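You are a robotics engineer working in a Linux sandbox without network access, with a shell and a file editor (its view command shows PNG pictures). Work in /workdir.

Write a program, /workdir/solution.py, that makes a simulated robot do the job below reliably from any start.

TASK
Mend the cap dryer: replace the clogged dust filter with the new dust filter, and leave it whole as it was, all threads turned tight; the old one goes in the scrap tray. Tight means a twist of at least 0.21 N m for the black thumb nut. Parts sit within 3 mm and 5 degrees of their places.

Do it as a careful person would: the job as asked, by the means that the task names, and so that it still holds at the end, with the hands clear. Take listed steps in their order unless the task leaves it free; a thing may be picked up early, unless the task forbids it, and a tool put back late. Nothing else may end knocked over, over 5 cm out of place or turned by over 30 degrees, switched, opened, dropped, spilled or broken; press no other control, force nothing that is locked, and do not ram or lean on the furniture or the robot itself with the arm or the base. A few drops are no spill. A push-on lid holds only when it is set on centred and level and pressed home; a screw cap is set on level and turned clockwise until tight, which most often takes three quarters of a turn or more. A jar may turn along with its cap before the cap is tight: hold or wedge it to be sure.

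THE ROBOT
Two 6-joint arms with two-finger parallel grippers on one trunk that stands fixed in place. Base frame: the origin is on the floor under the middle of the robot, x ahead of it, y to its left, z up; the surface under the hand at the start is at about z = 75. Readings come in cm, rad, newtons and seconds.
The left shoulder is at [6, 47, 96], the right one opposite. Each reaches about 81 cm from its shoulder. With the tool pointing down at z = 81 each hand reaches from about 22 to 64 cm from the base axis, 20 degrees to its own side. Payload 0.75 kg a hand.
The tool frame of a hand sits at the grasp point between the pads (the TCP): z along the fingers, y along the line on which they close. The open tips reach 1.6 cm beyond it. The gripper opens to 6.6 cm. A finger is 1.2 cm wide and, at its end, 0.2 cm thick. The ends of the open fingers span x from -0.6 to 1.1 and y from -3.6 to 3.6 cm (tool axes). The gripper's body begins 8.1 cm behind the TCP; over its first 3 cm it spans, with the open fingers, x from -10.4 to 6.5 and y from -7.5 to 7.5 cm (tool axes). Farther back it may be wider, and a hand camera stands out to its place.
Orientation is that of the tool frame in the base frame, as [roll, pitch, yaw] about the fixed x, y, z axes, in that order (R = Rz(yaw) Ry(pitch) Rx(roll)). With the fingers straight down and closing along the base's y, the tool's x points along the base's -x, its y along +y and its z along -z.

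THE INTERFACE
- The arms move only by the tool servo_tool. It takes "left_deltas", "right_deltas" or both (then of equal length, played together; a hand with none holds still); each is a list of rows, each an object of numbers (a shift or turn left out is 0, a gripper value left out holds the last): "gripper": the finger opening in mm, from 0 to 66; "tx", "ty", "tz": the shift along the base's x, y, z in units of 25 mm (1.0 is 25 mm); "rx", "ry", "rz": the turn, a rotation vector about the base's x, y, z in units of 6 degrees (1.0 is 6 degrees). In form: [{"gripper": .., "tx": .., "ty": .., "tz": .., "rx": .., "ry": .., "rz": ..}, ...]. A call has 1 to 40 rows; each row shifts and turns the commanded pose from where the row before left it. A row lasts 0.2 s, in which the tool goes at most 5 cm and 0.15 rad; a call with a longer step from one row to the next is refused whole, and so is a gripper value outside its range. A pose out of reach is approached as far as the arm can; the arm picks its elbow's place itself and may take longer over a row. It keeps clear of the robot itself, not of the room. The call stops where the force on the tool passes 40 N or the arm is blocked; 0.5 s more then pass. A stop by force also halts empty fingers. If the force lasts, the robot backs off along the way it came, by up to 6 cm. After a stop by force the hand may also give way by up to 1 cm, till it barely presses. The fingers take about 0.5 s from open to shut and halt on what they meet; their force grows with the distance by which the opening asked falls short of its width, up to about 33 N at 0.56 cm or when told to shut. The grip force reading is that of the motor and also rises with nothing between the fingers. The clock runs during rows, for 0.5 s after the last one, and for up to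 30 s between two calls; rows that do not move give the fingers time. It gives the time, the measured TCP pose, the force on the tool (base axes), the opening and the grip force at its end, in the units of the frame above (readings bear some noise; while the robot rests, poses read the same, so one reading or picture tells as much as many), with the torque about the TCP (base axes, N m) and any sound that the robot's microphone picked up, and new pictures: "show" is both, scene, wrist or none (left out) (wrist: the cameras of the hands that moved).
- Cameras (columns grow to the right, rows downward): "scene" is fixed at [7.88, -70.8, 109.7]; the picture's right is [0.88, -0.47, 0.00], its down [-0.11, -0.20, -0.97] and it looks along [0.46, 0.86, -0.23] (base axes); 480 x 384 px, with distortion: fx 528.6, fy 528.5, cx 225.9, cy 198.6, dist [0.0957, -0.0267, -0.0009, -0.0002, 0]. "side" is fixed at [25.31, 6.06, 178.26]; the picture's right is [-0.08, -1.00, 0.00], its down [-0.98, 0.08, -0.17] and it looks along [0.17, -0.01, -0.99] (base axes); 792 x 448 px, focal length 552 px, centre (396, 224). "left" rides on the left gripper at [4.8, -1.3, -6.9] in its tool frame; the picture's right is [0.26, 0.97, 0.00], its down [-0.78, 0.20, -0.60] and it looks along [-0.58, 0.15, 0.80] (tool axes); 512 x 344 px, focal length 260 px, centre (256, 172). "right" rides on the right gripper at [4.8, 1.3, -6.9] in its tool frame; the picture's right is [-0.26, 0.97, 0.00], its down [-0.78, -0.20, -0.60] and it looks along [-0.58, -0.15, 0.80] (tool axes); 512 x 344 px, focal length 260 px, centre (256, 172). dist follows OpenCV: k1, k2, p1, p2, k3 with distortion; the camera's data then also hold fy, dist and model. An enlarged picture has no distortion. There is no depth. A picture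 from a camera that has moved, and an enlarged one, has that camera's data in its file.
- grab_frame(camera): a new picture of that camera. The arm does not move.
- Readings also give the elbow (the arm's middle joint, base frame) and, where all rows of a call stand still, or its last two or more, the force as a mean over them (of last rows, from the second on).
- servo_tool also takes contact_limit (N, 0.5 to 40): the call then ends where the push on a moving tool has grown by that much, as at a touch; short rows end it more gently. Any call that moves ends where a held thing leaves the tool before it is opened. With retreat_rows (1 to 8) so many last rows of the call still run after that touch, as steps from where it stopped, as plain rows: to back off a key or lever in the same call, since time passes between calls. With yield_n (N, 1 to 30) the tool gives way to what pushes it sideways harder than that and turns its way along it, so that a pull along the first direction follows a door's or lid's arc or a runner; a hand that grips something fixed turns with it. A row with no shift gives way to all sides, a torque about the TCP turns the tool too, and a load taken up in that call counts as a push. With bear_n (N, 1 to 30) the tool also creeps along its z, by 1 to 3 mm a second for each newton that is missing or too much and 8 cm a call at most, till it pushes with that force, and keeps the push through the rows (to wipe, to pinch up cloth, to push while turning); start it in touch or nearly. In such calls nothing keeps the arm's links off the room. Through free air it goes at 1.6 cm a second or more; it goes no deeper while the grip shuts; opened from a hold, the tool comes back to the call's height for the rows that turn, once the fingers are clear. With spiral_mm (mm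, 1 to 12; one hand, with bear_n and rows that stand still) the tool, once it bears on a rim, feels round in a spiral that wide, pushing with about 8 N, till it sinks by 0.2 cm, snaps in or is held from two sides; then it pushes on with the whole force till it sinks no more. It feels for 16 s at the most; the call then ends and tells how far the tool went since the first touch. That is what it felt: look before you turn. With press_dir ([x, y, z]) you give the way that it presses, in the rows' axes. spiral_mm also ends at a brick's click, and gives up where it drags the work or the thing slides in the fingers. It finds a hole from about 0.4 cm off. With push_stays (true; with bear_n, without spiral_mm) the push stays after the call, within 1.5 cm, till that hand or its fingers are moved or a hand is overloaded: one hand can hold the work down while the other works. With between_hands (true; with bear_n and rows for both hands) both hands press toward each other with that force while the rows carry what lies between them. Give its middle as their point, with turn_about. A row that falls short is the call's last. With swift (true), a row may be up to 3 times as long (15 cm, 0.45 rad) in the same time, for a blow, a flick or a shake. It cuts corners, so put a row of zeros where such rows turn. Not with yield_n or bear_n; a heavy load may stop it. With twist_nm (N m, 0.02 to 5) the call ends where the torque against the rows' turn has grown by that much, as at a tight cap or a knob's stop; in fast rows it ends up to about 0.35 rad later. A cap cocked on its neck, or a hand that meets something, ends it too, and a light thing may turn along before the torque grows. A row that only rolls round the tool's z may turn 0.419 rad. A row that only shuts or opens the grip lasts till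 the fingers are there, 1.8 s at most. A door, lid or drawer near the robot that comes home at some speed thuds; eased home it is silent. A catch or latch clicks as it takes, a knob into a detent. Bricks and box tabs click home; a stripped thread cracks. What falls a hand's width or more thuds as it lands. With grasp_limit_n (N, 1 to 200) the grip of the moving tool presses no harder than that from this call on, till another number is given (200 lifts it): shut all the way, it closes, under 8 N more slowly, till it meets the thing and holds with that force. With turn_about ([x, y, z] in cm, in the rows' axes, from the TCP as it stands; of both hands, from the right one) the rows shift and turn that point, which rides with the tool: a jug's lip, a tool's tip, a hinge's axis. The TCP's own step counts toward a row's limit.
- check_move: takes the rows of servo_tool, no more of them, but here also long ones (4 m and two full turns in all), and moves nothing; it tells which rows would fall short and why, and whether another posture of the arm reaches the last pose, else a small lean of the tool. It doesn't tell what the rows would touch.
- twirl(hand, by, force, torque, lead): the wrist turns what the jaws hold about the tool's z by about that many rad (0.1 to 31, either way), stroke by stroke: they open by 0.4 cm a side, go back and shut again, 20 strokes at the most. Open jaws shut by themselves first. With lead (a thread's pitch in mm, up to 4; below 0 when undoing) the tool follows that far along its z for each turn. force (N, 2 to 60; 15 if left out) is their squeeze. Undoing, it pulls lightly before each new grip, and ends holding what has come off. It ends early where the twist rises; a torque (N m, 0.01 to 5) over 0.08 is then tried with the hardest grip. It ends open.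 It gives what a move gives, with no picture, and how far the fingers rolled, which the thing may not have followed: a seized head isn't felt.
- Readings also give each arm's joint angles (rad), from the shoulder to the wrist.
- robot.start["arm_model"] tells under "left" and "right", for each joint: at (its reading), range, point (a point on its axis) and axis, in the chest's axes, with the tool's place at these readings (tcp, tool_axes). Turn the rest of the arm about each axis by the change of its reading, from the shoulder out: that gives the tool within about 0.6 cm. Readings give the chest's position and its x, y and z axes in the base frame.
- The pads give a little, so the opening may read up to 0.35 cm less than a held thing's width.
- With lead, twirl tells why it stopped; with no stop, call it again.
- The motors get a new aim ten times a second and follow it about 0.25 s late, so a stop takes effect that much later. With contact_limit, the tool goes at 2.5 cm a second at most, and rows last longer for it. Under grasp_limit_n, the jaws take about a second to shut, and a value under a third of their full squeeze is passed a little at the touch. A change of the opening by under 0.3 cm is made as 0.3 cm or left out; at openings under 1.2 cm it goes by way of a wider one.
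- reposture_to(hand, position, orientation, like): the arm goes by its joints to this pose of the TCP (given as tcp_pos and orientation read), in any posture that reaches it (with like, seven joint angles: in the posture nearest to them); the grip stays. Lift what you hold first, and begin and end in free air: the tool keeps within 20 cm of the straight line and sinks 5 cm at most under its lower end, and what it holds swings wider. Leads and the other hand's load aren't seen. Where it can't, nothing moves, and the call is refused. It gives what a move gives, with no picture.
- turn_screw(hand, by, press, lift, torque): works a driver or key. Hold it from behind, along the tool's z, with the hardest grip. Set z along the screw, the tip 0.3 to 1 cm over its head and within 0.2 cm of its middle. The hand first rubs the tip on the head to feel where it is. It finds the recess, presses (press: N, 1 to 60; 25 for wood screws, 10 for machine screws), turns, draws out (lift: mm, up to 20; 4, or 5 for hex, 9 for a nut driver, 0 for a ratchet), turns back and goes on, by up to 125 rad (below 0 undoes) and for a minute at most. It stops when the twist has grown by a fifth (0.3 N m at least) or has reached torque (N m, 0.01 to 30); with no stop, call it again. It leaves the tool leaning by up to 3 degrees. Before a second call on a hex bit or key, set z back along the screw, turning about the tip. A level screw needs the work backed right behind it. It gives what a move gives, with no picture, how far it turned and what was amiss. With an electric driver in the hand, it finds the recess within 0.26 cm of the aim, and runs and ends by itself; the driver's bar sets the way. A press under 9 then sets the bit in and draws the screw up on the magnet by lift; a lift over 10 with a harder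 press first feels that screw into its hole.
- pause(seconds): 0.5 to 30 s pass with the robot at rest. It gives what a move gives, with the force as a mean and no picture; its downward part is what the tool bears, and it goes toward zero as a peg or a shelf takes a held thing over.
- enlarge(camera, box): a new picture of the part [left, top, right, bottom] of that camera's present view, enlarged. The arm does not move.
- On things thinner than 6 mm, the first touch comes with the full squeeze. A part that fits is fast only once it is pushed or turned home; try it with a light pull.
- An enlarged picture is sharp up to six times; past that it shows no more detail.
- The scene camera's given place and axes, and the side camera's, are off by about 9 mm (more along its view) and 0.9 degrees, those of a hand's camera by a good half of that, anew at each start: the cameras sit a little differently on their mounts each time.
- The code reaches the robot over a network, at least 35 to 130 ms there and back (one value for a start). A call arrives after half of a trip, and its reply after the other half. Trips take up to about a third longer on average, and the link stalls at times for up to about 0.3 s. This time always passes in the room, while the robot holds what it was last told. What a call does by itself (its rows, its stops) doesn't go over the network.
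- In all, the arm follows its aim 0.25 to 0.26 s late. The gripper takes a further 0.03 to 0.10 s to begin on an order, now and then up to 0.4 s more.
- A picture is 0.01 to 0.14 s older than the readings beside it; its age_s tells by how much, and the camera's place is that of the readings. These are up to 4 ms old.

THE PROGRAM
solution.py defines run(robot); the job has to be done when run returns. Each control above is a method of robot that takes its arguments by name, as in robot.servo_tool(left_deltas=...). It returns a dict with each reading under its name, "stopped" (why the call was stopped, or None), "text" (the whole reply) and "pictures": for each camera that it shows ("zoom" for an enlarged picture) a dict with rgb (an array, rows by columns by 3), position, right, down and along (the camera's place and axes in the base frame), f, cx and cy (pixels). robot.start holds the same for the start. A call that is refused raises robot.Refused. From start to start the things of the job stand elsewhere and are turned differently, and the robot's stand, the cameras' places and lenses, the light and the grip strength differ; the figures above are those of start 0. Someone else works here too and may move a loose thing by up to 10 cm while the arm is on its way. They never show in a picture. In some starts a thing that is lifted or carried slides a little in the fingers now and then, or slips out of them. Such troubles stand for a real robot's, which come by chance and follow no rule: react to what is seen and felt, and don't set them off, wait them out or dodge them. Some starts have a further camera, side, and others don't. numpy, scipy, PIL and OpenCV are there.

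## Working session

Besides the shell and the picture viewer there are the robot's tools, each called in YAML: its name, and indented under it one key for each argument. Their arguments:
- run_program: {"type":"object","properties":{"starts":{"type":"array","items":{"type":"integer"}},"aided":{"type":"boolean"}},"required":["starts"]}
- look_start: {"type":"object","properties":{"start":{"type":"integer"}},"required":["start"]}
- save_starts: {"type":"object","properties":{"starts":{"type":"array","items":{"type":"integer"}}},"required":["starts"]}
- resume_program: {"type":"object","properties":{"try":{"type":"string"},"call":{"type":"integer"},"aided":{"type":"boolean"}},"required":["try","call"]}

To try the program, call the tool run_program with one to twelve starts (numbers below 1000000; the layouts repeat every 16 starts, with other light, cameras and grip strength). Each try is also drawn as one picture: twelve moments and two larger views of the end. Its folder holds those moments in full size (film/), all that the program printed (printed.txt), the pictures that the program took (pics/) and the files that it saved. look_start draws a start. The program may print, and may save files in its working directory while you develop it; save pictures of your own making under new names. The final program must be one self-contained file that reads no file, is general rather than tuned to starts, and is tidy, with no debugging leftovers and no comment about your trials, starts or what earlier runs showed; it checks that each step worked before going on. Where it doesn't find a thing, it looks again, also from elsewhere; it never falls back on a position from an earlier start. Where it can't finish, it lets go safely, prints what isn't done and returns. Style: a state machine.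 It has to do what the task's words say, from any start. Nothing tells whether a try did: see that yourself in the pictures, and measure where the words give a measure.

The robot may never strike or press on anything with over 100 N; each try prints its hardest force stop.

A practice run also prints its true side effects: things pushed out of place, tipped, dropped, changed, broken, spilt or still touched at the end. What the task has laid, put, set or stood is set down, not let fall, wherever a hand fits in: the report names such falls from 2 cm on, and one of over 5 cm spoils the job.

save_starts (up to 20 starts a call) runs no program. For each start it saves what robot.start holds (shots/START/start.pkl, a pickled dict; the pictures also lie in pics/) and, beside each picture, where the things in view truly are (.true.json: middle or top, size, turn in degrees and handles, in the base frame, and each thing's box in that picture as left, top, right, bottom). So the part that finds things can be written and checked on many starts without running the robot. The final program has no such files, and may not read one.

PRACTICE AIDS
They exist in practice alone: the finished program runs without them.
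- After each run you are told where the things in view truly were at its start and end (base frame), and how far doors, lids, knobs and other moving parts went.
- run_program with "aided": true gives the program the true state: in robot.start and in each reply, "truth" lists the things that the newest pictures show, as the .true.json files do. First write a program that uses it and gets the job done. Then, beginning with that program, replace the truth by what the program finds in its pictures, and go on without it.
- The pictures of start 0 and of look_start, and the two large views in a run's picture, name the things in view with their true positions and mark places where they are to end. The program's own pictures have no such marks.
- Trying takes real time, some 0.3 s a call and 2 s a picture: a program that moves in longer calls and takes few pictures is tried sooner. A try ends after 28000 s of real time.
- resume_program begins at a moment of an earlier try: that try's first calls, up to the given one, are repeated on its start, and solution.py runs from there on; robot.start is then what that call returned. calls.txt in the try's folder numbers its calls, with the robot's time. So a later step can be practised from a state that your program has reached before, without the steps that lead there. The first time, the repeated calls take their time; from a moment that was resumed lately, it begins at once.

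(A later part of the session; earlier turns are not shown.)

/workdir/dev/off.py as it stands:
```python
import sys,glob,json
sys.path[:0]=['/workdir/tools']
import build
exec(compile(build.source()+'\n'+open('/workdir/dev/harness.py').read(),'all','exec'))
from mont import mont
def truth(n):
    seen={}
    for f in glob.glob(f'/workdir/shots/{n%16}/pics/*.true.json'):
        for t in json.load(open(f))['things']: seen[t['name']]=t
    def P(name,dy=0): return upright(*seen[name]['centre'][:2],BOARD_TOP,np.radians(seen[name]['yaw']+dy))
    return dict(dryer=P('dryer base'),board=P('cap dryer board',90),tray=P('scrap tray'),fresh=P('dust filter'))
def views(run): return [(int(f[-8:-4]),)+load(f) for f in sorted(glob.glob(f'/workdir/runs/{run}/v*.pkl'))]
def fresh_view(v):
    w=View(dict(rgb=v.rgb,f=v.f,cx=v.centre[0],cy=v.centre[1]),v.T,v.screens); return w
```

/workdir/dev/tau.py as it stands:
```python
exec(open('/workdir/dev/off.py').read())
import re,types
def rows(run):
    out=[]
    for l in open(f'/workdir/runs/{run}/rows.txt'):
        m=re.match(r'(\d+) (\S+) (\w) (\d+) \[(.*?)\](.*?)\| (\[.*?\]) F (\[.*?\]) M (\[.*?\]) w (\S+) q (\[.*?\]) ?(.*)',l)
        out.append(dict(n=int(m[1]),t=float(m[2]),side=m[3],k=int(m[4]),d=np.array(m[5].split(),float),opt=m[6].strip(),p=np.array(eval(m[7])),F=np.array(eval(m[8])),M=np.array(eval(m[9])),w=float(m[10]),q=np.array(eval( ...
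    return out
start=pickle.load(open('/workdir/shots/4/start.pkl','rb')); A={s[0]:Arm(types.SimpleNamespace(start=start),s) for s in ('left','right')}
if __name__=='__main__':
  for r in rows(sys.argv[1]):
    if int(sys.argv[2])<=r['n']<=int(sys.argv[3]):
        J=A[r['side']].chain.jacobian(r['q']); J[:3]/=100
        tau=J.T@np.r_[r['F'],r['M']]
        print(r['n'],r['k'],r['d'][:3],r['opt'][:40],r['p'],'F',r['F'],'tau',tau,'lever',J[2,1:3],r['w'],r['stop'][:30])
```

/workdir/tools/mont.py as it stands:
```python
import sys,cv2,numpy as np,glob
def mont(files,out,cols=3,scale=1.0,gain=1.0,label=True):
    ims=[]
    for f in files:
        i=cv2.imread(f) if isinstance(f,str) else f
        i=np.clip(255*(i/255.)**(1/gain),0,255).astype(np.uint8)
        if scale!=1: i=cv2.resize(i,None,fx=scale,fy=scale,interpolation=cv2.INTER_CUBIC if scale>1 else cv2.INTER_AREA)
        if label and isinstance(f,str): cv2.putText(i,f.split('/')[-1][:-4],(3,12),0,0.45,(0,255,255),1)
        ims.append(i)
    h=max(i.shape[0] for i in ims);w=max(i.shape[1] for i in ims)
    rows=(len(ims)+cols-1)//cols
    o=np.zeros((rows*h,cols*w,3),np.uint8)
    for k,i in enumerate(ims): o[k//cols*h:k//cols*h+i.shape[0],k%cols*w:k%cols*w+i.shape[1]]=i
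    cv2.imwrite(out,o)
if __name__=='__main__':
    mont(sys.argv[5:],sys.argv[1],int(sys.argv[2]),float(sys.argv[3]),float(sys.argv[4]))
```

```bash
cd /workdir/runs/030_start4; cut -c1-190 log.txt | sed 's/ off \[.*//' | sed -n '16,200p'; cd ../..; python3 dev/tau.py 030_start4 62 125 | cut -c1-210
```

```text
30 t=55 real=41 CHOOSE dome cage [([34.0, 10.4, 93.1], -103.0, 0), ([34.0, 10.4, 81.5], -103.0, 0)]
30 t=55 real=41 PLAN dome cage 
31 t=68 real=45 APPROACH dome cage left -> BOARD lean 0
    34 sight ok 0.60/135 tool rel [ 0.    0.   -0.05] [-0.1 -0.  -0. ] dryer [33.9  10.35 75.8 ] 77.3
    37 sight ok 0.62/133 tool rel [ 0.01  0.01 -0.01] [ 0.  -0.1 -0. ] dryer [33.9  10.36 75.79] 77.3
37 t=75 real=53 GRASP dome cage 
    42 sight ok 0.55/113 tool rel [ 0.    0.   -0.01] [-0. -0.  0.] dryer [33.9  10.37 75.79] 77.3
44 t=85 real=59 LIFT dome cage 
    48 inspect_hold 0.52/102 [-0.02 -0.01  0.06] [-0.1 -0.1  0. ] at [33.91 10.29 96.44] tilt 0.4 0.5s
    48 inspect_hold 0.42/72 [ 0.08 -0.28 -0.2 ] [-1.7 -0.6 -0.1] at [33.72 10.98 96.26] tilt 6.6 0.5s
    48 inspect_hold 0.41/76 [-0.45  0.71 -0.73] [8.7 5.7 0.3] at [33.77 10.06 95.73] tilt 3.0 0.6s
    48 inspect_hold 0.40/69 [ 0.39 -1.76 -0.71] [-12.7  -2.6   0.7] at [33.74 10.45 95.97] tilt 4.2 0.6s
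    48 inspect_hold 0.37/70 [-0.57  1.83 -0.79] [18.2  5.4  0.1] at [33.94 10.24 95.9 ] tilt 1.5 0.5s
    48 inspect_hold 0.30/56 [-0.38 -0.5  -0.31] [-2.   1.   6.7] at [32.61 12.89 96.88] tilt 26.9 0.6s
    48 inspect_hold 0.20/40 [-0.9   2.22 -0.43] [17.5  5.3  0.1] at [33.96  9.44 96.79] tilt 10.6 0.6s
48 t=90 real=68 CARRY dome cage 
51 t=104 real=76 SET_DOWN dome cage 
    53 inspect_hold 0.53/104 [-0.01 -0.   -0.03] [-0.2  0.1  0. ] at [43.34 30.41 78.22] tilt 0.4 0.6s
    53 inspect_hold 0.53/106 [ 0.49  0.86 -0.1 ] [ 7.3 -4.2 -0.1] at [43.34 30.41 78.22] tilt 0.4 0.6s
    53 inspect_hold 0.54/106 [-0.5  -0.87 -0.11] [-7.6  4.4  0.1] at [43.34 30.41 78.22] tilt 0.4 0.6s
    53 inspect_hold 0.40/74 [-0.12 -1.    0.08] [-9.7  4.   6.3] at [42.24 27.71 78.62] tilt 27.4 0.5s
    53 inspect_hold 0.47/92 [-1.09 -1.7  -0.6 ] [-16.    9.9   0.1] at [43.24 30.42 77.96] tilt 1.7 0.5s
    53 inspect_hold 0.35/68 [ 0.66  0.02 -0.27] [ 1.  -2.4  6.8] at [42.42 27.66 78.78] tilt 26.5 0.7s
    53 inspect_hold 0.18/36 [-1.11 -1.94 -0.09] [-13.4   8.5   1.5] at [43.84 31.24 78.99] tilt 13.1 0.6s
    bear 3.0 None t: 112.4
    bear 3.0 None t: 114.5
    pressed [ 0.04 -0.11 -0.88] [-0.2 -0.3 -0.1] part in dryer [21.25 -5.22 -0.03] F [1.3 0.  5.3] 4.3s
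56 t=114 real=87 RELEASE dome cage 
    61 find_loose 0.67/137 [-0.04  0.09 -0.03] [ 0.2 -0.2  0. ] at [43.64 30.04 75.77] tilt 0.3 0.5s
61 t=119 real=90 CHOOSE dome cage [([43.9, 30.0, 79.7], 30.0, 0), ([34.0, 10.4, 81.5], -103.0, 0)]
61 t=119 real=90 CHOOSE first thumb nut [([35.9, 18.4, 82.5], -103.0, 0), ([32.2, 2.4, 82.5], -103.0, 0), ([34.0, 10.4, 81.5], -103.0, 0)]
61 t=119 real=90 UNSCREW first thumb nut 
    strokes left lean 8 sweep 1.05
    66 sight ok 0.82/124 tool rel [ 0.08 -0.01  0.11] [0.1 0.1 0. ] dryer [33.88 10.33 75.78] 77.2
    69 sight ok 0.80/119 tool rel [ 0.03  0.02 -0.06] [ 0. -0.  0.] dryer [33.92 10.29 75.74] 77.3
    ! call 85 stopped in row 4 (left hand): the held thing left the tool; the commanded pose is now the measured one []
106 t=289 real=209 CHOOSE first thumb nut [([35.8, 17.9, 82.5], -103.0, 0), ([32.1, 2.0, 83.0], -44.0, 0), ([33.9, 10.0, 81.5], -103.0, 0)]
106 t=289 real=209 PLAN first thumb nut 
106 t=289 real=210 APPROACH first thumb nut left -> BOARD lean 0
    109 sight ok 0.85/120 tool rel [0.41 0.05 0.03] [ 0.1 -0.2 -0.2] dryer [33.85 10.   75.74] 77.5
    112 sight ok 0.84/123 tool rel [ 0.03 -0.01 -0.01] [0.1 0.1 0. ] dryer [33.81  9.99 75.72] 77.5
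112 t=296 real=217 GRASP first thumb nut 
    116 sight ok 0.76/110 tool rel [ 0.    0.01 -0.01] [0.1 0.  0. ] dryer [33.8   9.97 75.7 ] 77.6
118 t=303 real=222 LIFT first thumb nut 
121 t=306 real=225 RECOVER first thumb nut !!!!!! the first thumb nut doesn't come off
123 t=309 real=226 SEARCH first thumb nut 
    127 sight ok 0.90/121 tool rel [-0.11  0.01 -0.11] [-0.2  0.4 -0.1] dryer [33.73  9.97 75.71] 78.1
    127 sits_right 0.82/45 [-0.03  0.06 -0.02] [-0.2  0.4 -0. ] at [32.01  2.01 82.29] tilt 0.4 0.2s
127 t=314 real=235 CHOOSE first thumb nut [([35.8, 18.1, 82.5], -103.0, 0), ([32.2, 2.1, 83.0], -45.0, 0), ([34.0, 10.1, 81.5], -103.0, 0)]
127 t=314 real=235 UNSCREW first thumb nut 
    strokes left lean 8 sweep 1.05
    130 sight ok 0.80/117 tool rel [0.01 0.05 0.15] [ 0.  -0.1 -0.2] dryer [33.71 10.   75.71] 78.1
    133 sight ok 0.81/117 tool rel [-0.    0.01 -0.01] [-0. -0.  0.] dryer [33.71 10.01 75.71] 78.1
    ! call 148 stopped in row 5 (left hand): the held thing left the tool; the commanded pose is now the measured one []
151 t=395 real=293 CHOOSE first thumb nut [([35.9, 17.3, 82.5], -98.0, 0), ([33.7, 1.0, 83.1], 28.0, 0), ([34.8, 9.2, 81.5], -98.0, 0)]
151 t=395 real=293 PLAN first thumb nut 
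151 t=395 real=294 APPROACH first thumb nut left -> BOARD lean 0
    154 sight ok 0.70/107 tool rel [0.74 1.57 0.01] [ 0.5 -0.3 -5.2] dryer [34.24  9.32 75.71] 82.7
154 t=398 real=298 PLAN first thumb nut 
154 t=398 real=298 APPROACH first thumb nut left -> BOARD lean 5
    157 sight ok 0.79/108 tool rel [ 0.02 -0.03  0.02] [-0.  0. -0.] dryer [34.27  9.31 75.71] 82.7
    160 sight ok 0.69/104 tool rel [ 0.03  0.02 -0.03] [-0.1 -0.  -0.1] dryer [34.3   9.31 75.69] 82.7
160 t=407 real=305 GRASP first thumb nut 
    165 sight ok 0.64/94 tool rel [ 0.02  0.02 -0.03] [-0.  -0.  -0.1] dryer [34.34  9.28 75.67] 82.7
167 t=415 real=310 LIFT first thumb nut 
    172 sight FAILED 0.20/22 tool rel [0. 0. 0.] [0. 0. 0.] dryer [34.34  9.28 75.67] 82.7
173 t=421 real=316 RECOVER first thumb nut !!!!!! the first thumb nut doesn't come off
175 t=424 real=318 SEARCH first thumb nut 
    179 sight ok 0.81/118 tool rel [-0.17 -0.46 -0.06] [-0.2  0.8  1.7] dryer [34.04  9.32 75.67] 81.7
    179 sits_right 0.43/22 [-0.27  0.2  -0.05] [ 0.1 -0.2 -0. ] at [32.59  1.4  82.22] tilt 0.3 0.2s
    179 find_loose 0.31/13 [ 8.12 -8.36 -0.  ] [-0.  0.  0.] at [41.42 -7.21 75.8 ] tilt 0.0 0.1s
    184 sight ok 0.76/139 tool rel [ 0.14 -0.01 -0.19] [-0.4  0.   0.1] dryer [34.18  9.19 75.67] 81.2
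    184 sits_right 0.40/18 [ 0.22 -0.11 -0.02] [0.1 0.  0. ] at [33.14  0.97 82.25] tilt 0.2 0.2s
    184 find_loose 0.83/5 [ 4.08 -1.92 -0.  ] [-0.  0. -0.] at [37.38 -0.77 75.8 ] tilt 0.0 0.2s
    187 sight ok 0.74/156 tool rel [-0.03 -0.02  0.08] [-0.1  0.2  0.1] dryer [34.18  9.18 75.67] 81.2
    187 sits_right 0.40/17 [-0.37  0.18 -0.17] [-0.3 -0.5  0. ] at [32.55  1.26 82.1 ] tilt 0.5 0.2s
    187 find_loose 0.33/14 [18.77 -8.98 -0.03] [ 0.1  0.  -0. ] at [52.07 -7.84 75.77] tilt 0.1 0.3s
    190 sight ok 0.75/168 tool rel [-0.06  0.03  0.01] [ 0.1 -0.1 -0.1] dryer [34.2   9.17 75.66] 81.2
    190 sits_right 0.44/18 [ 0.07  0.24 -0.05] [-0.3  0.1 -0. ] at [33.01  1.3  82.21] tilt 0.3 0.2s
    190 find_loose 0.42/17 [-2.09 28.36 -0.02] [-0.  0.  0.] at [31.2  29.51 75.78] tilt 0.0 0.5s
190 t=466 real=352 GIVE_UP first thumb nut !!!!!! the first thumb nut can't be found
Stopped, because the first thumb nut can't be found. Not done: first thumb nut to the board; second thumb nut to the board; air hood to the board; filter guard to the board; charcoal filter 
62 5 [-0.18  0.17 13.34] 38.0 [ 43.9   30.06 100.02] F [ 0.4 -0.5 -6.4] tau [ 0.11  2.42  1.5   0.07 -0.38  0.02] lever [-0.41 -0.3 ] 3.63 
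63 23 [-12.09 -27.63  -1.31] 38.0 [31.73  2.56 99.54] F [-8.6 16.1 -4.6] tau [-0.31  1.45  3.74  0.12  3.24 -0.  ] lever [-0.51 -0.27] 3.63 
64 4 [  0.39  -0.48 -11.81] 38.0 [32.16  2.22 88.29] F [ 1.3 -1.   2.8] tau [-0.37 -1.33 -0.92 -0.1  -0.    0.01] lever [-0.52 -0.27] 3.63 
65 1 [0. 0. 0.]  [32.17  2.18 88.18] F [ 0.9 -1.6  4.5] tau [-0.05 -2.21 -1.45 -0.   -0.01  0.01] lever [-0.52 -0.27] 3.63 
67 3 [ 0.02 -0.36 -2.69]  [32.31  1.82 85.53] F [-0.2  0.3  3. ] tau [-0.04 -1.25 -0.43 -0.01  0.41  0.01] lever [-0.52 -0.27] 3.63 
68 1 [0. 0. 0.]  [32.32  1.82 85.43] F [-0.4  1.6  2.3] tau [-0.29 -0.82  0.04 -0.01  0.58  0.01] lever [-0.52 -0.27] 3.63 
70 1 [-0.05 -0.06 -0.06]  [32.33  1.77 85.32] F [-1.5  3.6  3. ] tau [-0.27 -0.87  0.56 -0.21  1.12 -0.03] lever [-0.52 -0.27] 3.63 
71 1 [-0.04 -0.01  0.21]  [32.2   1.81 84.91] F [ 5.2 -8.3  0.9] tau [-0.23 -1.29 -2.74 -0.19 -1.65  0.01] lever [-0.52 -0.27] 3.63 
72 2 [-0.06  0.25 -1.74] {'contact_limit': 20} [32.09  1.9  83.86] F [ 0.4 -1.4  3.8] tau [ 0.17 -1.88 -1.16 -0.11  0.06 -0.02] lever [-0.52 -0.27] 3.63 
73 1 [ 0.12 -0.1  -0.01]  [32.07  2.01 83.47] F [-5.9 12.4  0.7] tau [-0.54  1.1   3.59  0.04  2.48 -0.01] lever [-0.52 -0.26] 3.63 
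74 1 [ 0.18 -0.35  0.99]  [32.22  1.82 84.01] F [-3.9  6.6 -0.5] tau [ 0.05  1.04  2.19  0.18  1.37 -0.01] lever [-0.52 -0.27] 3.63 
75 1 [ 0.02 -0.11  0.26]  [32.31  1.61 84.03] F [ 4.  -8.  -0.8] tau [ 0.3  -0.41 -2.12 -0.12 -1.55 -0.03] lever [-0.52 -0.27] 3.63 
76 3 [-0.13  0.24 -0.51]  [32.21  1.69 83.83] F [ 3.9 -8.6  1.1] tau [ 0.45 -1.5  -2.8  -0.09 -1.62  0.01] lever [-0.52 -0.27] 3.63 
77 18 [0. 0. 0.] 38.0 {'grasp_limit_n': 40.0} [32.15  1.78 83.8 ] F [-1.7  4.7 -0.7] tau [-0.44  0.88  1.53 -0.17  0.88  0.  ] lever [-0.52 -0.27] 3.83 
78 1 [ 0.04  0.07 -0.07]  [32.15  1.78 83.8 ] F [ 0.  -0.8 -0.1] tau [ 0.24  0.05 -0.09 -0.05 -0.06 -0.03] lever [-0.52 -0.27] 3.83 
79 18 [0. 0. 0.] 38.0 {'grasp_limit_n': 40.0} [32.2   1.86 83.77] F [ 0.1 -0.3 -0.2] tau [ 0.04 -0.01 -0.11 -0.03 -0.14  0.  ] lever [-0.52 -0.27] 3.8 
80 4 [ 0.03 -0.    0.01]  [32.16  1.83 83.76] F [-0.7  0.9 -0.4] tau [ 0.09  0.29  0.37 -0.01  0.16  0.  ] lever [-0.52 -0.27] 3.8 
81 30 [0. 0. 0.] 38.0 {'grasp_limit_n': 8.0} [32.22  1.92 83.63] F [-0.8  1.4 -1. ] tau [ 0.    0.4   0.41  0.05 -0.02  0.03] lever [-0.52 -0.26] 3.8 
82 1 [ 0.01 -0.1   0.14]  [32.21  1.94 83.64] F [ 1.3 -3.3 -1.2] tau [ 0.24  0.47 -0.43  0.09 -0.44  0.01] lever [-0.52 -0.26] 3.8 
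83 30 [0. 0. 0.] 38.0 {'grasp_limit_n': 8.0} [32.3   1.79 83.64] F [ 3.8 -6.4 -1.5] tau [-0.03 -0.13 -1.74 -0.17 -1.5   0.01] lever [-0.52 -0.27] 3.76 
84 1 [-0.12  0.08 -0.1 ]  [32.23  1.91 83.47] F [  5.2 -11.1  -0.8] tau [ 0.56 -0.83 -3.06 -0.1  -2.15 -0.01] lever [-0.52 -0.26] 3.76 
85 30 [0. 0. 0.] 38.0 {'grasp_limit_n': 8.0} [32.12  2.26 83.66] F [-0.2  0.4  0.2] tau [-0.04 -0.13 -0.   -0.06  0.02  0.05] lever [-0.52 -0.26] 2.57 stopped in row 4 (left hand): 
86 1 [0. 0. 0.] 38.0 {'grasp_limit_n': 40.0} [32.09  2.22 83.64] F [ 3.1 -7.   0.5] tau [ 0.38 -0.93 -2.08 -0.08 -1.22  0.02] lever [-0.52 -0.26] 3.76 
87 8 [ 0.18 -0.51  0.83]  [32.06  1.92 83.8 ] F [-2.5  4.7 -3.9] tau [-0.09  2.42  2.3   0.13  0.7   0.02] lever [-0.52 -0.26] 3.76 
88 30 [0. 0. 0.] 38.0 {'grasp_limit_n': 8.0} [32.2   1.77 83.73] F [ 5.1 -8.5 -2.8] tau [-0.06  0.37 -1.98 -0.24 -1.89 -0.02] lever [-0.52 -0.27] 3.76 
89 2 [0.07 0.1  0.13]  [32.37  2.02 83.62] F [  8.9 -16.   -3.3] tau [ 0.17 -0.3  -4.18 -0.06 -3.45  0.01] lever [-0.52 -0.26] 3.76 
90 30 [0. 0. 0.] 38.0 {'grasp_limit_n': 8.0} [32.28  1.95 83.67] F [  8.  -15.9  -2.3] tau [ 0.57 -0.77 -4.32 -0.07 -3.36 -0.01] lever [-0.52 -0.26] 3.8 
91 2 [-0.2  -0.13  0.26]  [32.29  1.94 83.89] F [  8.4 -15.2  -1.8] tau [ 0.18 -0.96 -4.33 -0.23 -3.28  0.02] lever [-0.52 -0.27] 3.8 
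92 30 [0. 0. 0.] 38.0 {'grasp_limit_n': 8.0} [32.07  1.74 84.25] F [  5.4 -10.9  -1.2] tau [ 0.42 -0.64 -3.   -0.05 -2.28 -0.04] lever [-0.52 -0.27] 3.76 
93 1 [ 0.03  0.01 -0.03]  [32.06  1.78 84.13] F [  4.4 -10.   -2.1] tau [ 0.6  -0.08 -2.46  0.08 -2.09  0.01] lever [-0.52 -0.27] 3.76 
94 30 [0. 0. 0.] 38.0 {'grasp_limit_n': 8.0} [32.13  1.77 84.12] F [  7.2 -13.3  -1.3] tau [ 0.17 -0.87 -3.75 -0.15 -2.77  0.02] lever [-0.52 -0.27] 3.76 
95 1 [-0.   -0.01  0.05]  [32.12  1.78 84.07] F [ 5.2 -9.6 -1.8] tau [ 0.18 -0.32 -2.62 -0.14 -2.17 -0.02] lever [-0.52 -0.27] 3.76 
96 30 [0. 0. 0.] 38.0 {'grasp_limit_n': 8.0} [32.09  1.77 84.18] F [  6.9 -12.6  -2. ] tau [ 0.14 -0.45 -3.4  -0.23 -2.69  0.02] lever [-0.52 -0.27] 3.83 
97 1 [-0.01  0.05 -0.02]  [32.09  1.77 84.18] F [  7.2 -11.9  -1.2] tau [-0.19 -0.77 -3.43 -0.36 -2.53  0.02] lever [-0.52 -0.27] 3.83 
98 30 [0. 0. 0.] 38.0 {'grasp_limit_n': 8.0} [32.15  1.75 84.31] F [  6.7 -12.4  -0.7] tau [ 0.25 -1.02 -3.58 -0.22 -2.55 -0.05] lever [-0.52 -0.27] 3.8 
99 1 [-0.01  0.01  0.03]  [32.15  1.76 84.31] F [  6.1 -12.5  -1. ] tau [ 0.48 -0.86 -3.46 -0.11 -2.53  0.01] lever [-0.52 -0.27] 3.8 
100 30 [0. 0. 0.] 38.0 {'grasp_limit_n': 8.0} [32.08  1.81 84.31] F [ 0.3  0.2 -2.4] tau [-0.14  0.98  0.38 -0.12 -0.31 -0.01] lever [-0.52 -0.27] 3.8 
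101 1 [ 0.    0.02 -0.1 ]  [32.09  1.81 84.33] F [ 0.   0.2 -1.8] tau [-0.07  0.81  0.38 -0.09 -0.15  0.05] lever [-0.52 -0.27] 3.8 
102 30 [0. 0. 0.] 38.0 {'grasp_limit_n': 8.0} [32.07  1.77 84.2 ] F [ 2.6 -5.1 -2.5] tau [ 0.2   0.35 -1.26 -0.08 -1.47 -0.01] lever [-0.52 -0.27] 3.83 
103 1 [0.07 0.03 0.14]  [32.12  1.82 84.21] F [  5.6 -11.4  -3.1] tau [ 0.46  0.2  -2.74 -0.03 -2.5  -0.01] lever [-0.52 -0.27] 3.83 
104 30 [0. 0. 0.] 38.0 {'grasp_limit_n': 8.0} [32.15  1.81 84.25] F [ 3.6 -8.5 -2.3] tau [ 0.6   0.19 -1.95  0.05 -1.81 -0.  ] lever [-0.52 -0.27] 3.8 
105 6 [ 0.05 -0.08  0.47]  [32.3   1.87 84.34] F [  6.4 -11.8  -4. ] tau [ 0.23  0.55 -2.75 -0.02 -2.72 -0.02] lever [-0.52 -0.27] 3.8 
106 4 [-0.15 -0.13  1.69] {'contact_limit': 20} [32.18  1.97 85.67] F [ 1.2 -1.2 -6. ] tau [-0.17  2.69  0.9  -0.07 -0.71 -0.02] lever [-0.52 -0.27] 3.8 
107 2 [ 0.08 -0.1   3.51] 41.0 [32.3   1.48 89.61] F [  8.1 -13.8   0.3] tau [-0.01 -0.97 -4.13 -0.16 -2.99 -0.05] lever [-0.53 -0.3 ] 4.09 
108 1 [0. 0. 0.]  [32.26  1.5  89.58] F [  7.9 -13.9  -0.1] tau [ 0.08 -0.69 -3.94 -0.11 -2.9  -0.03] lever [-0.53 -0.3 ] 4.09 
110 4 [-0.28 -0.03 -4.67]  [32.08  1.36 86.57] F [ 1.9 -1.   4.1] tau [-0.67 -2.05 -1.43 -0.21 -0.1   0.05] lever [-0.53 -0.29] 4.09 
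111 1 [0. 0. 0.]  [32.08  1.36 86.53] F [ 0.3 -1.5  3.3] tau [ 0.24 -1.62 -1.12  0.13 -0.05  0.  ] lever [-0.53 -0.29] 4.09 
113 2 [ 0.19 -0.17 -0.63]  [32.11  1.39 85.72] F [-3.6  6.2  3.1] tau [-0.06 -0.61  1.5   0.09  1.71  0.07] lever [-0.53 -0.29] 4.09 
114 3 [-0.06  0.03 -1.28] {'contact_limit': 20} [32.23  1.17 84.72] F [ 1.1 -1.7  4.3] tau [-0.04 -2.21 -1.55 -0.12 -0.13 -0.03] lever [-0.53 -0.29] 4.09 
115 1 [0. 0. 0.]  [32.22  1.18 84.7 ] F [ 0.6 -0.4  3.3] tau [-0.19 -1.51 -0.83 -0.15  0.16  0.01] lever [-0.53 -0.29] 4.09 
117 1 [-0.    0.03  0.04]  [32.17  1.3  84.34] F [ 1.9 -4.   2.1] tau [ 0.13 -1.33 -1.65  0.13 -0.6   0.04] lever [-0.53 -0.28] 4.09 
118 1 [0. 0. 0.] 0.0 {'grasp_limit_n': 40.0} [32.18  1.32 84.33] F [ 0.5 -0.2  2. ] tau [-0.14 -1.06 -0.65 -0.19 -0.04 -0.04] lever [-0.53 -0.28] 2.57 
119 2 [ 0.07 -0.2   1.8 ]  [31.93  1.44 84.31] F [ 0.7 -3.6 -9.6] tau [ 0.64  4.2   1.23  0.08 -1.12 -0.02] lever [-0.52 -0.28] 2.57 
120 2 [ 0.25 -0.11  0.83]  [31.88  1.47 84.38] F [  1.6  -5.5 -12.7] tau [ 0.72  5.63  1.52  0.26 -1.49 -0.01] lever [-0.52 -0.28] 2.57 
121 1 [ 0.21  0.02 -0.67]  [32.31  1.42 84.42] F [  5.3 -11.2  -8.1] tau [ 0.54  3.2  -1.07  0.17 -2.08 -0.02] lever [-0.53 -0.28] 2.57 
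122 1 [0. 0. 0.] 41.0 {'grasp_limit_n': 40.0} [32.36  1.33 84.67] F [ 0.9 -1.7 -5.6] tau [-0.01  2.58  0.87  0.12 -0.52  0.06] lever [-0.53 -0.29] 4.06 
123 5 [ 0.18 -0.15  3.26] {'contact_limit': 20} [32.6   1.   88.04] F [ 3.6 -7.4 -3.3] tau [ 0.25  1.31 -1.08  0.17 -1.4   0.06] lever [-0.53 -0.3 ] 4.06 
124 2 [0.01 0.1  4.4 ] 66.0 [32.82  1.04 92.36] F [ 0.3 -2.3 -6. ] tau [ 0.5   2.86  1.06  0.11 -0.64 -0.02] lever [-0.53 -0.3 ] 6.57 
125 12 [-1.98  1.65 -1.27] 66.0 [30.88  2.55 92.68] F [-1.3  4.7  0.3] tau [-0.59 -0.04  0.96  0.07  0.91  0.  ] lever [-0.5  -0.27] 6.57 
```

```bash
cd /workdir; python3 dev/tau.py 030_start4 130 175 | cut -c1-210; rm -f v/m.png; python3 tools/mont.py v/m.png 3 0.7 1 runs/030_start4/o01{33,54,60,65,72,79}.jpg
```

```text
131 3 [ 0.04 -0.16 -2.2 ]  [32.27  1.28 86.68] F [-0.2 -0.8  3.5] tau [ 0.29 -1.61 -0.84 -0.09  0.23 -0.02] lever [-0.53 -0.27] 3.76 
132 1 [0. 0. 0.]  [32.28  1.29 86.65] F [ 0.5 -1.   3.7] tau [-0.01 -1.79 -1.06 -0.19  0.11  0.02] lever [-0.53 -0.27] 3.76 
134 2 [-0.14  0.16 -1.06]  [32.15  1.48 85.61] F [ 0.9 -3.1  3.8] tau [ 0.37 -2.07 -1.65  0.01 -0.3  -0.  ] lever [-0.52 -0.27] 3.76 
135 3 [ 0.11 -0.02 -0.98] {'contact_limit': 20} [32.25  1.48 84.56] F [-0.5 -0.1  3.3] tau [ 0.16 -1.47 -0.6   0.13  0.34  0.05] lever [-0.53 -0.27] 3.76 
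136 1 [ 0.   -0.07 -0.15]  [32.21  1.55 84.13] F [-4.3  9.8  0.5] tau [-0.61  0.96  2.86  0.03  2.08 -0.01] lever [-0.52 -0.27] 3.76 
137 1 [ 0.14 -0.26  1.37]  [32.34  1.42 84.43] F [ 4.3 -9.2 -1.7] tau [ 0.44 -0.07 -2.19 -0.02 -1.83  0.01] lever [-0.53 -0.27] 3.76 
138 1 [-0.08  0.05 -0.03]  [32.36  1.38 84.44] F [ 4.8 -9.3 -1.8] tau [ 0.29 -0.19 -2.39 -0.08 -2.04 -0.03] lever [-0.53 -0.27] 3.76 
139 6 [-0.07  0.19 -0.45]  [31.99  1.58 83.83] F [ 0.8 -2.3 -2.9] tau [ 0.21  1.15  0.01  0.01 -0.6   0.04] lever [-0.52 -0.27] 3.76 
140 30 [0. 0. 0.] 38.0 {'grasp_limit_n': 8.0} [32.12  1.58 84.01] F [  6.5 -11.8  -0.9] tau [ 0.12 -0.86 -3.33 -0.23 -2.41 -0.01] lever [-0.52 -0.27] 3.83 
141 1 [ 0.16  0.03 -0.09]  [32.21  1.61 84.18] F [-4.4  7.3 -3.2] tau [0.08 2.41 3.   0.33 1.34 0.02] lever [-0.52 -0.27] 3.83 
142 30 [0. 0. 0.] 38.0 {'grasp_limit_n': 8.0} [32.23  1.59 83.74] F [  7.3 -15.6  -2.8] tau [ 0.73 -0.39 -3.92 -0.02 -3.21  0.03] lever [-0.52 -0.26] 3.83 
143 1 [-0.04 -0.07  0.05]  [32.24  1.55 83.7 ] F [  8.5 -16.1  -2.5] tau [ 0.32 -0.68 -4.3  -0.18 -3.4   0.02] lever [-0.52 -0.27] 3.83 
144 30 [0. 0. 0.] 38.0 {'grasp_limit_n': 8.0} [32.33  1.42 84.06] F [ 3.  -6.9 -1.6] tau [ 0.44 -0.18 -1.83  0.15 -1.65  0.02] lever [-0.53 -0.27] 3.8 
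145 1 [-0.03  0.06  0.02]  [32.33  1.46 84.04] F [  8.2 -15.7  -1.4] tau [ 0.37 -1.16 -4.45 -0.03 -3.32 -0.01] lever [-0.53 -0.27] 3.8 
146 30 [0. 0. 0.] 38.0 {'grasp_limit_n': 8.0} [32.55  1.7  84.17] F [ 5.1 -7.5 -1.6] tau [-0.33 -0.24 -2.15 -0.33 -1.82  0.02] lever [-0.52 -0.27] 3.83 
147 1 [-0.27 -0.14 -0.09]  [32.55  1.7  84.17] F [ 2.1 -1.  -2.1] tau [-0.66  0.58 -0.27 -0.35 -0.71  0.02] lever [-0.52 -0.27] 3.83 
148 30 [0. 0. 0.] 38.0 {'grasp_limit_n': 8.0} [32.38  1.9  84.44] F [ 2.6 -4.3  1. ] tau [ 0.01 -1.39 -1.97 -0.24 -1.25  0.  ] lever [-0.52 -0.27] 1.06 stopped in row 5 (left hand): 
149 1 [0. 0. 0.] 38.0 {'grasp_limit_n': 40.0} [31.68  1.57 84.43] F [-2.  -0.2  1.7] tau [ 0.99 -0.81 -0.25  0.21  0.17 -0.02] lever [-0.52 -0.27] 3.76 
150 4 [ 0.45 -0.1  -0.55]  [32.44  1.77 84.16] F [-4.6  7.6  2.9] tau [ 0.03 -0.22  2.    0.04  2.08  0.02] lever [-0.52 -0.27] 3.8 
151 4 [-0.15 -0.44  2.88] {'contact_limit': 20} [32.26  1.56 85.52] F [ 2.2 -3.9 -3.7] tau [-0.02  1.39 -0.31  0.09 -1.04  0.05] lever [-0.52 -0.27] 3.8 
152 2 [0.13 0.02 3.61] 41.0 [32.64  1.2  89.39] F [  9.1 -15.5   0.1] tau [-0.02 -1.02 -4.54 -0.18 -3.35 -0.02] lever [-0.53 -0.3 ] 4.09 
153 1 [0. 0. 0.]  [32.6   1.27 89.38] F [  8.5 -14.5  -0.6] tau [-0.   -0.53 -4.   -0.2  -3.08 -0.04] lever [-0.53 -0.3 ] 4.09 
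155 2 [ 1.08 -0.68 -0.03] 41.0 [33.61  0.55 89.33] F [  7.8 -13.9  -0.8] tau [ 0.26 -0.35 -3.77 -0.08 -2.87 -0.07] lever [-0.54 -0.31] 4.09 
156 1 [0. 0. 0.]  [33.62  0.53 89.33] F [  7.9 -14.3  -1.7] tau [ 0.33  0.06 -3.65 -0.07 -2.97 -0.08] lever [-0.54 -0.31] 4.09 
158 4 [-0.08  0.1  -4.42]  [33.53  0.62 86.52] F [ 2.  -2.3  3.7] tau [-0.29 -2.02 -1.75 -0.17 -0.42 -0.01] lever [-0.54 -0.31] 4.09 
159 1 [0. 0. 0.]  [33.53  0.62 86.49] F [ 0.2 -1.2  3.6] tau [ 0.26 -1.79 -1.18 -0.03 -0.05 -0.04] lever [-0.54 -0.31] 4.09 
161 2 [ 0.18 -0.3  -0.5 ]  [33.52  0.67 85.57] F [-5.5  9.7  0.8] tau [-0.14  1.05  3.4  -0.07  2.51  0.01] lever [-0.54 -0.3 ] 4.09 
162 1 [ 0.15 -0.27  0.46]  [33.72  0.29 85.95] F [-2.5  4.5  0.5] tau [-0.07  0.47  1.58  0.02  1.23 -0.01] lever [-0.54 -0.31] 4.09 
163 3 [-0.13  0.22 -1.7 ] {'contact_limit': 20} [33.76  0.26 84.78] F [ 1.3 -1.5  3.9] tau [-0.19 -2.05 -1.48 -0.12 -0.18 -0.01] lever [-0.54 -0.3 ] 4.09 
164 1 [0. 0. 0.]  [33.75  0.24 84.7 ] F [-0.7  0.7  3. ] tau [ 0.15 -1.31 -0.41 -0.02  0.33 -0.03] lever [-0.54 -0.3 ] 4.09 
166 1 [-0.1   0.17 -0.13]  [33.64  0.47 84.38] F [ 1.5 -3.1  2.9] tau [ 0.2  -1.68 -1.63 -0.09 -0.45 -0.06] lever [-0.54 -0.3 ] 4.09 
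167 1 [0. 0. 0.] 0.0 {'grasp_limit_n': 40.0} [33.66  0.5  84.36] F [-3.7  6.8  0.9] tau [-0.11  0.12  1.81 -0.1   1.22 -0.05] lever [-0.54 -0.3 ] 2.67 
168 2 [ 0.1  -0.22  2.08]  [33.37  0.64 84.52] F [ 1.8 -3.4 -6.5] tau [ 0.12  2.99  0.7   0.15 -0.72 -0.01] lever [-0.54 -0.3 ] 2.67 
169 2 [ 0.3  -0.16  0.65]  [33.37  0.58 84.8 ] F [-2.1  1.6 -7.2] tau [ 0.57  3.94  2.68  0.14  0.4  -0.03] lever [-0.54 -0.3 ] 2.67 
170 3 [ 0.28 -0.04  1.02]  [34.03  0.4  86.37] F [ 3.3 -4.7 -5.2] tau [-0.17  2.12 -0.22 -0.13 -1.16 -0.05] lever [-0.54 -0.31] 2.67 
171 1 [0. 0. 0.]  [34.06  0.39 86.44] F [ 0.4 -0.6 -5.9] tau [ 0.01  2.95  1.42 -0.03 -0.19 -0.03] lever [-0.54 -0.31] 2.67 
173 5 [-0.53  0.26 -3.13]  [33.95  0.4  85.33] F [ 2.2 -1.1  4.2] tau [-0.7  -2.21 -1.62 -0.31 -0.22 -0.03] lever [-0.54 -0.31] 2.67 
174 1 [0. 0. 0.] 41.0 {'grasp_limit_n': 40.0} [33.93  0.44 85.05] F [-1.5  3.2  2. ] tau [-0.16 -0.73  0.42 -0.17  0.62 -0.05] lever [-0.54 -0.31] 4.06 
175 5 [ 0.25 -0.16  3.7 ] {'contact_limit': 20} [33.84  0.6  86.91] F [ 0.  -0.3 -4.9] tau [ 0.1   2.39  1.19  0.03 -0.19 -0.02] lever [-0.54 -0.31] 4.06 
```

View /workdir/v/m.png

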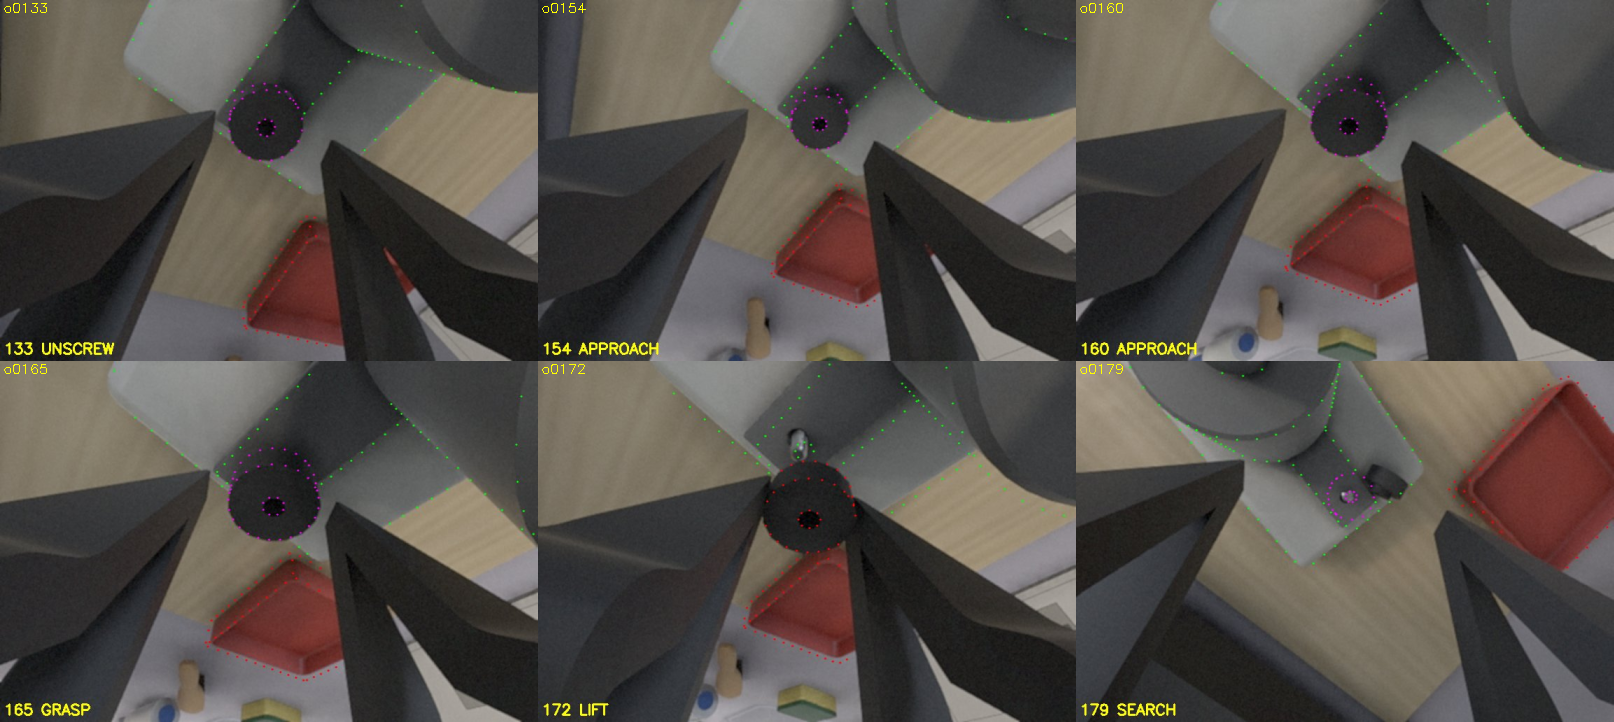

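```bash
cd /workdir/runs/030_start3; cut -c1-190 log.txt | sed 's/ off \[.*//' | grep -v "inspect_hold\|find_" | sed -n '8,200p'
```

```text
    36 sight ok 0.97/31 tool rel [-0.15  0.15  0.04] [ 0.1  0.9 -0.4] dryer [36.6  -9.14 75.8 ] 81.3
36 t=76 real=51 CHOOSE dome cage [([36.7, -8.9, 93.1], -98.0, 0), ([36.7, -8.9, 81.5], -98.0, 0)]
36 t=76 real=51 PLAN dome cage 
36 t=76 real=52 APPROACH dome cage left -> BOARD lean 35
    39 sight ok 0.49/47 tool rel [ 0.14 -0.01 -0.17] [ 0.5 -0.2  0.3] dryer [36.61 -9.15 75.79] 81.3
    42 sight ok 0.46/39 tool rel [0.03 0.02 0.03] [-0.1  0.1  0.1] dryer [36.64 -9.18 75.79] 81.3
42 t=92 real=63 GRASP dome cage 
    46 sight ok 0.50/69 tool rel [-0.02  0.    0.03] [ 0.  -0.  -0.1] dryer [36.63 -9.19 75.8 ] 81.3
49 t=102 real=69 LIFT dome cage 
53 t=108 real=78 CARRY dome cage 
56 t=121 real=85 SET_DOWN dome cage 
    bear 3.0 None t: 128.7
    bear 3.0 None t: 130.9
    pressed [ 0.13 -0.08 -0.85] [-0.6 -0.4  0.6] part in dryer [21.75 -8.79 -0.04] F [ 0.7 -0.6  5.8] 4.4s
61 t=131 real=96 RELEASE dome cage 
66 t=136 real=101 RECOVER dome cage !!!!!! the dome cage isn't where it was
68 t=139 real=102 SEARCH dome cage 
    71 sight ok 0.88/46 tool rel [ 0.07 -0.13 -0.05] [-0.1 -0.1 -0.1] dryer [36.6  -9.23 75.81] 81.5
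71 t=145 real=110 CHOOSE dome cage [([48.0, 12.5, 79.7], -119.0, 0), ([36.7, -8.9, 81.5], -98.0, 0)]
71 t=145 real=110 CHOOSE first thumb nut [([37.8, -0.8, 82.5], -98.0, 0), ([35.5, -17.0, 82.5], -98.0, 0), ([36.7, -8.9, 81.5], -98.0, 0)]
71 t=145 real=110 UNSCREW first thumb nut 
    strokes right lean 11 sweep 1.47
    75 sight ok 0.92/114 tool rel [-0.03  0.16 -0.13] [0.2 0.1 0.2] dryer [36.61 -9.26 75.83] 81.5
    78 sight ok 0.87/120 tool rel [0.   0.01 0.  ] [-0.1 -0.   0.1] dryer [36.61 -9.26 75.83] 81.5
116 t=368 real=264 CHOOSE first thumb nut [([37.9, -1.1, 82.5], -99.0, 0), ([35.2, -17.2, 83.1], -118.0, 0), ([36.5, -9.2, 81.5], -99.0, 0)]
116 t=368 real=264 PLAN first thumb nut 
116 t=368 real=265 APPROACH first thumb nut right -> BOARD lean 5
    121 sight ok 0.85/186 tool rel [ 0.12 -0.34 -0.02] [-0.2 -0.1  1.1] dryer [36.47 -9.32 75.83] 80.5
    124 sight ok 0.82/170 tool rel [0.   0.01 0.01] [ 0. -0.  0.] dryer [36.47 -9.33 75.82] 80.5
124 t=383 real=274 GRASP first thumb nut 
    129 sight ok 0.93/164 tool rel [ 0.   -0.    0.01] [ 0. -0. -0.] dryer [36.46 -9.33 75.83] 80.5
133 t=394 real=281 LIFT first thumb nut 
    137 sight ok 0.88/123 tool rel [ 0.02 -0.02 -0.  ] [0. 0. 0.] dryer [36.45 -9.34 75.83] 80.5
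140 t=399 real=287 CARRY first thumb nut 
142 t=404 real=290 SET_DOWN first thumb nut 
    bear 3.0 None t: 409.0
    bear 3.0 None t: 411.3
    pressed [ 0.08  0.04 -0.56] [ 0.1 -0.2 -0. ] part in dryer [-16.7   -2.47  -0.02] F [0.2 0.1 8.4] 4.5s
147 t=411 real=296 RELEASE first thumb nut 
152 t=416 real=298 CHOOSE first thumb nut [([37.9, -1.1, 82.5], -99.0, 0), ([36.3, -26.0, 76.5], -79.0, 0), ([36.5, -9.2, 81.5], -100.0, 0)]
152 t=416 real=298 CHOOSE second thumb nut [([37.9, -1.1, 82.5], -99.0, 0), ([36.3, -26.0, 76.5], -79.0, 0), ([36.5, -9.2, 81.5], -100.0, 0)]
152 t=416 real=298 UNSCREW second thumb nut 
    strokes left lean 11 sweep 1.47
    156 sight ok 0.92/112 tool rel [0.07 0.16 0.01] [-0.3  0.2  0.2] dryer [36.62 -9.52 75.83] 80.0
    159 sight ok 0.91/118 tool rel [ 0.   -0.01 -0.01] [-0.1  0.1 -0. ] dryer [36.64 -9.56 75.84] 79.9
    ! call 168 stopped in row 30 (left hand): the held thing left the tool; the commanded pose is now the measured one []
    ! call 171 stopped in row 16 (left hand): the held thing left the tool; the commanded pose is now the measured one []
174 t=491 real=362 CHOOSE second thumb nut [([38.9, -0.2, 82.6], 130.0, 0), ([36.4, -25.9, 76.5], -79.0, 0), ([37.2, -8.2, 81.5], -102.0, 0)]
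174 t=491 real=362 PLAN second thumb nut 
174 t=491 real=363 APPROACH second thumb nut left -> BOARD lean 10
    179 sight ok 0.54/113 tool rel [-0.94  0.71  0.13] [1.  0.3 2.2] dryer [36.95 -8.74 75.84] 78.0
    182 sight ok 0.54/105 tool rel [ 0.    0.04 -0.05] [ 0.3 -0.2 -0. ] dryer [36.89 -8.61 75.82] 78.0
182 t=503 real=371 GRASP second thumb nut 
    187 sight ok 0.47/82 tool rel [-0.    0.01 -0.01] [ 0.1 -0.   0. ] dryer [36.89 -8.59 75.82] 78.1
189 t=511 real=376 LIFT second thumb nut 
192 t=514 real=381 RECOVER second thumb nut !!!!!! the second thumb nut doesn't come off
194 t=517 real=382 SEARCH second thumb nut 
    197 sight ok 0.78/113 tool rel [-0.09 -0.22  0.15] [-0.4  0.5 -0.3] dryer [36.89 -8.56 75.8 ] 78.3
    197 sits_right 0.98/50 [ 0.03  0.03 -0.23] [-0.6  0.  -0. ] at [38.57 -0.5  82.18] tilt 0.6 0.1s
197 t=522 real=390 CHOOSE second thumb nut [([38.8, -0.1, 82.6], 130.0, 0), ([36.4, -25.9, 76.5], -79.0, 0), ([37.2, -8.1, 81.5], -101.0, 0)]
197 t=522 real=390 UNSCREW second thumb nut 
    strokes left lean 11 sweep 1.47
    201 sight ok 0.62/76 tool rel [-0.05  0.07 -0.24] [ 0.2  0.  -0.2] dryer [36.89 -8.57 75.81] 78.3
    204 sight ok 0.61/75 tool rel [ 0.02  0.   -0.04] [0.1 0.  0. ] dryer [36.9  -8.58 75.81] 78.4
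    ! call 212 stopped in row 30 (left hand): the held thing left the tool; the commanded pose is now the measured one []
    ! call 215 stopped in row 29 (left hand): the held thing left the tool; the commanded pose is now the measured one []
218 t=616 real=477 CHOOSE second thumb nut [([39.4, 1.2, 82.7], 164.0, 0), ([36.5, -25.9, 76.5], -79.0, 0), ([37.7, -6.9, 81.5], -102.0, 0)]
218 t=616 real=477 PLAN second thumb nut 
218 t=616 real=478 APPROACH second thumb nut left -> BOARD lean 10
    223 sight ok 0.62/128 tool rel [-1.29  0.35  0.16] [ 0.1 -0.2  0. ] dryer [37.16 -7.51 75.8 ] 77.9
    226 sight ok 0.55/107 tool rel [-0.04  0.01  0.  ] [ 0.2 -0.3 -0. ] dryer [37.12 -7.39 75.8 ] 77.8
226 t=628 real=487 GRASP second thumb nut 
    230 sight ok 0.55/104 tool rel [-0.01  0.02  0.01] [ 0. -0.  0.] dryer [37.1  -7.34 75.79] 77.8
232 t=636 real=492 LIFT second thumb nut 
235 t=639 real=497 RECOVER second thumb nut !!!!!! the second thumb nut doesn't come off
237 t=642 real=499 SEARCH second thumb nut 
    240 sight ok 0.86/127 tool rel [-0.11  0.13  0.11] [-0.2  0.4  0.6] dryer [37.16 -7.38 75.79] 77.9
    240 sits_right 0.94/48 [ 0.07  0.02 -0.24] [-0.6 -0.3 -0. ] at [38.95  0.65 82.15] tilt 0.7 0.2s
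240 t=648 real=507 CHOOSE second thumb nut [([39.7, 1.1, 82.7], 164.0, 0), ([36.5, -25.9, 76.5], -79.0, 0), ([37.9, -6.9, 81.5], -103.0, 0)]
240 t=648 real=507 UNSCREW second thumb nut 
    strokes left lean 11 sweep 1.47
    244 sight ok 0.59/72 tool rel [ 0.1  -0.02 -0.25] [ 0.1 -0.2  0.5] dryer [37.15 -7.38 75.79] 77.8
    247 sight ok 0.57/68 tool rel [ 0.    0.02 -0.01] [-0.1  0.  -0. ] dryer [37.15 -7.39 75.79] 77.7
    ! call 262 stopped in row 17 (left hand): the held thing left the tool; the commanded pose is now the measured one []
265 t=743 real=576 CHOOSE second thumb nut [([39.1, 1.9, 83.0], 138.0, 0), ([36.6, -25.9, 76.5], -79.0, 0), ([37.7, -6.2, 81.5], -100.0, 0)]
265 t=743 real=576 PLAN second thumb nut 
265 t=743 real=576 APPROACH second thumb nut left -> BOARD lean 10
    270 sight ok 0.73/145 tool rel [-0.61 -0.53  0.12] [-0.4  0.2 -2.4] dryer [37.04 -6.93 75.78] 79.6
    273 sight ok 0.70/138 tool rel [-0.04  0.03  0.01] [-0.1 -0.1 -0.2] dryer [37.09 -6.89 75.78] 79.7
273 t=755 real=584 GRASP second thumb nut 
    278 sight ok 0.74/131 tool rel [ 0.01  0.03 -0.03] [-0. -0. -0.] dryer [37.13 -6.89 75.76] 79.7
280 t=764 real=589 LIFT second thumb nut 
283 t=766 real=594 RECOVER second thumb nut !!!!!! the second thumb nut doesn't come off
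285 t=770 real=596 SEARCH second thumb nut 
    288 sight ok 0.86/123 tool rel [-0.04 -0.1   0.03] [-0.2  0.1 -0.2] dryer [37.11 -6.87 75.76] 79.7
    288 sits_right 0.87/47 [ 0.05 -0.01 -0.06] [-0.7  0.  -0. ] at [38.63  1.18 82.3 ] tilt 0.7 0.2s
288 t=775 real=603 CHOOSE second thumb nut [([39.1, 2.0, 83.0], 138.0, 0), ([36.6, -25.9, 76.5], -79.0, 0), ([37.7, -6.1, 81.5], -100.0, 0)]
288 t=775 real=603 UNSCREW second thumb nut 
    strokes left lean 11 sweep 1.47
    292 sight ok 0.72/85 tool rel [-0.16  0.05 -0.08] [-0.3  0.2  0.1] dryer [37.09 -6.87 75.77] 79.4
    295 sight ok 0.74/89 tool rel [ 0.02  0.02 -0.03] [-0.1  0.  -0. ] dryer [37.09 -6.87 75.76] 79.3
    ! call 309 stopped in row 30 (left hand): the held thing left the tool; the commanded pose is now the measured one []
316 t=887 real=671 CHOOSE second thumb nut [([40.2, 8.5, 77.1], 69.0, 90), ([37.2, -26.6, 76.5], -80.0, 0), ([39.2, -6.4, 81.5], -103.0, 0)]
316 t=887 real=671 PLAN second thumb nut 
316 t=887 real=671 APPROACH second thumb nut left -> BOARD lean 10
    321 sight ok 0.59/114 tool rel [0.08 1.95 0.05] [ 0.4 -0.3  2.9] dryer [38.15 -7.26 75.76] 76.0
321 t=896 real=676 PLAN second thumb nut 
321 t=896 real=677 APPROACH second thumb nut left -> BOARD lean 10
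    324 sight ok 0.52/101 tool rel [ 0.03  0.04 -0.03] [-0.   0.   0.1] dryer [38.24 -7.3  75.76] 75.9
    327 sight ok 0.46/90 tool rel [ 0.02  0.02 -0.02] [-0.1  0.1  0. ] dryer [38.28 -7.36 75.75] 75.8
327 t=904 real=683 GRASP second thumb nut 
    332 sight ok 0.52/93 tool rel [-0.01  0.01 -0.01] [-0.  0. -0.] dryer [38.29 -7.38 75.75] 75.8
336 t=914 real=689 RECOVER second thumb nut !!!!!! the fingers missed the second thumb nut
```

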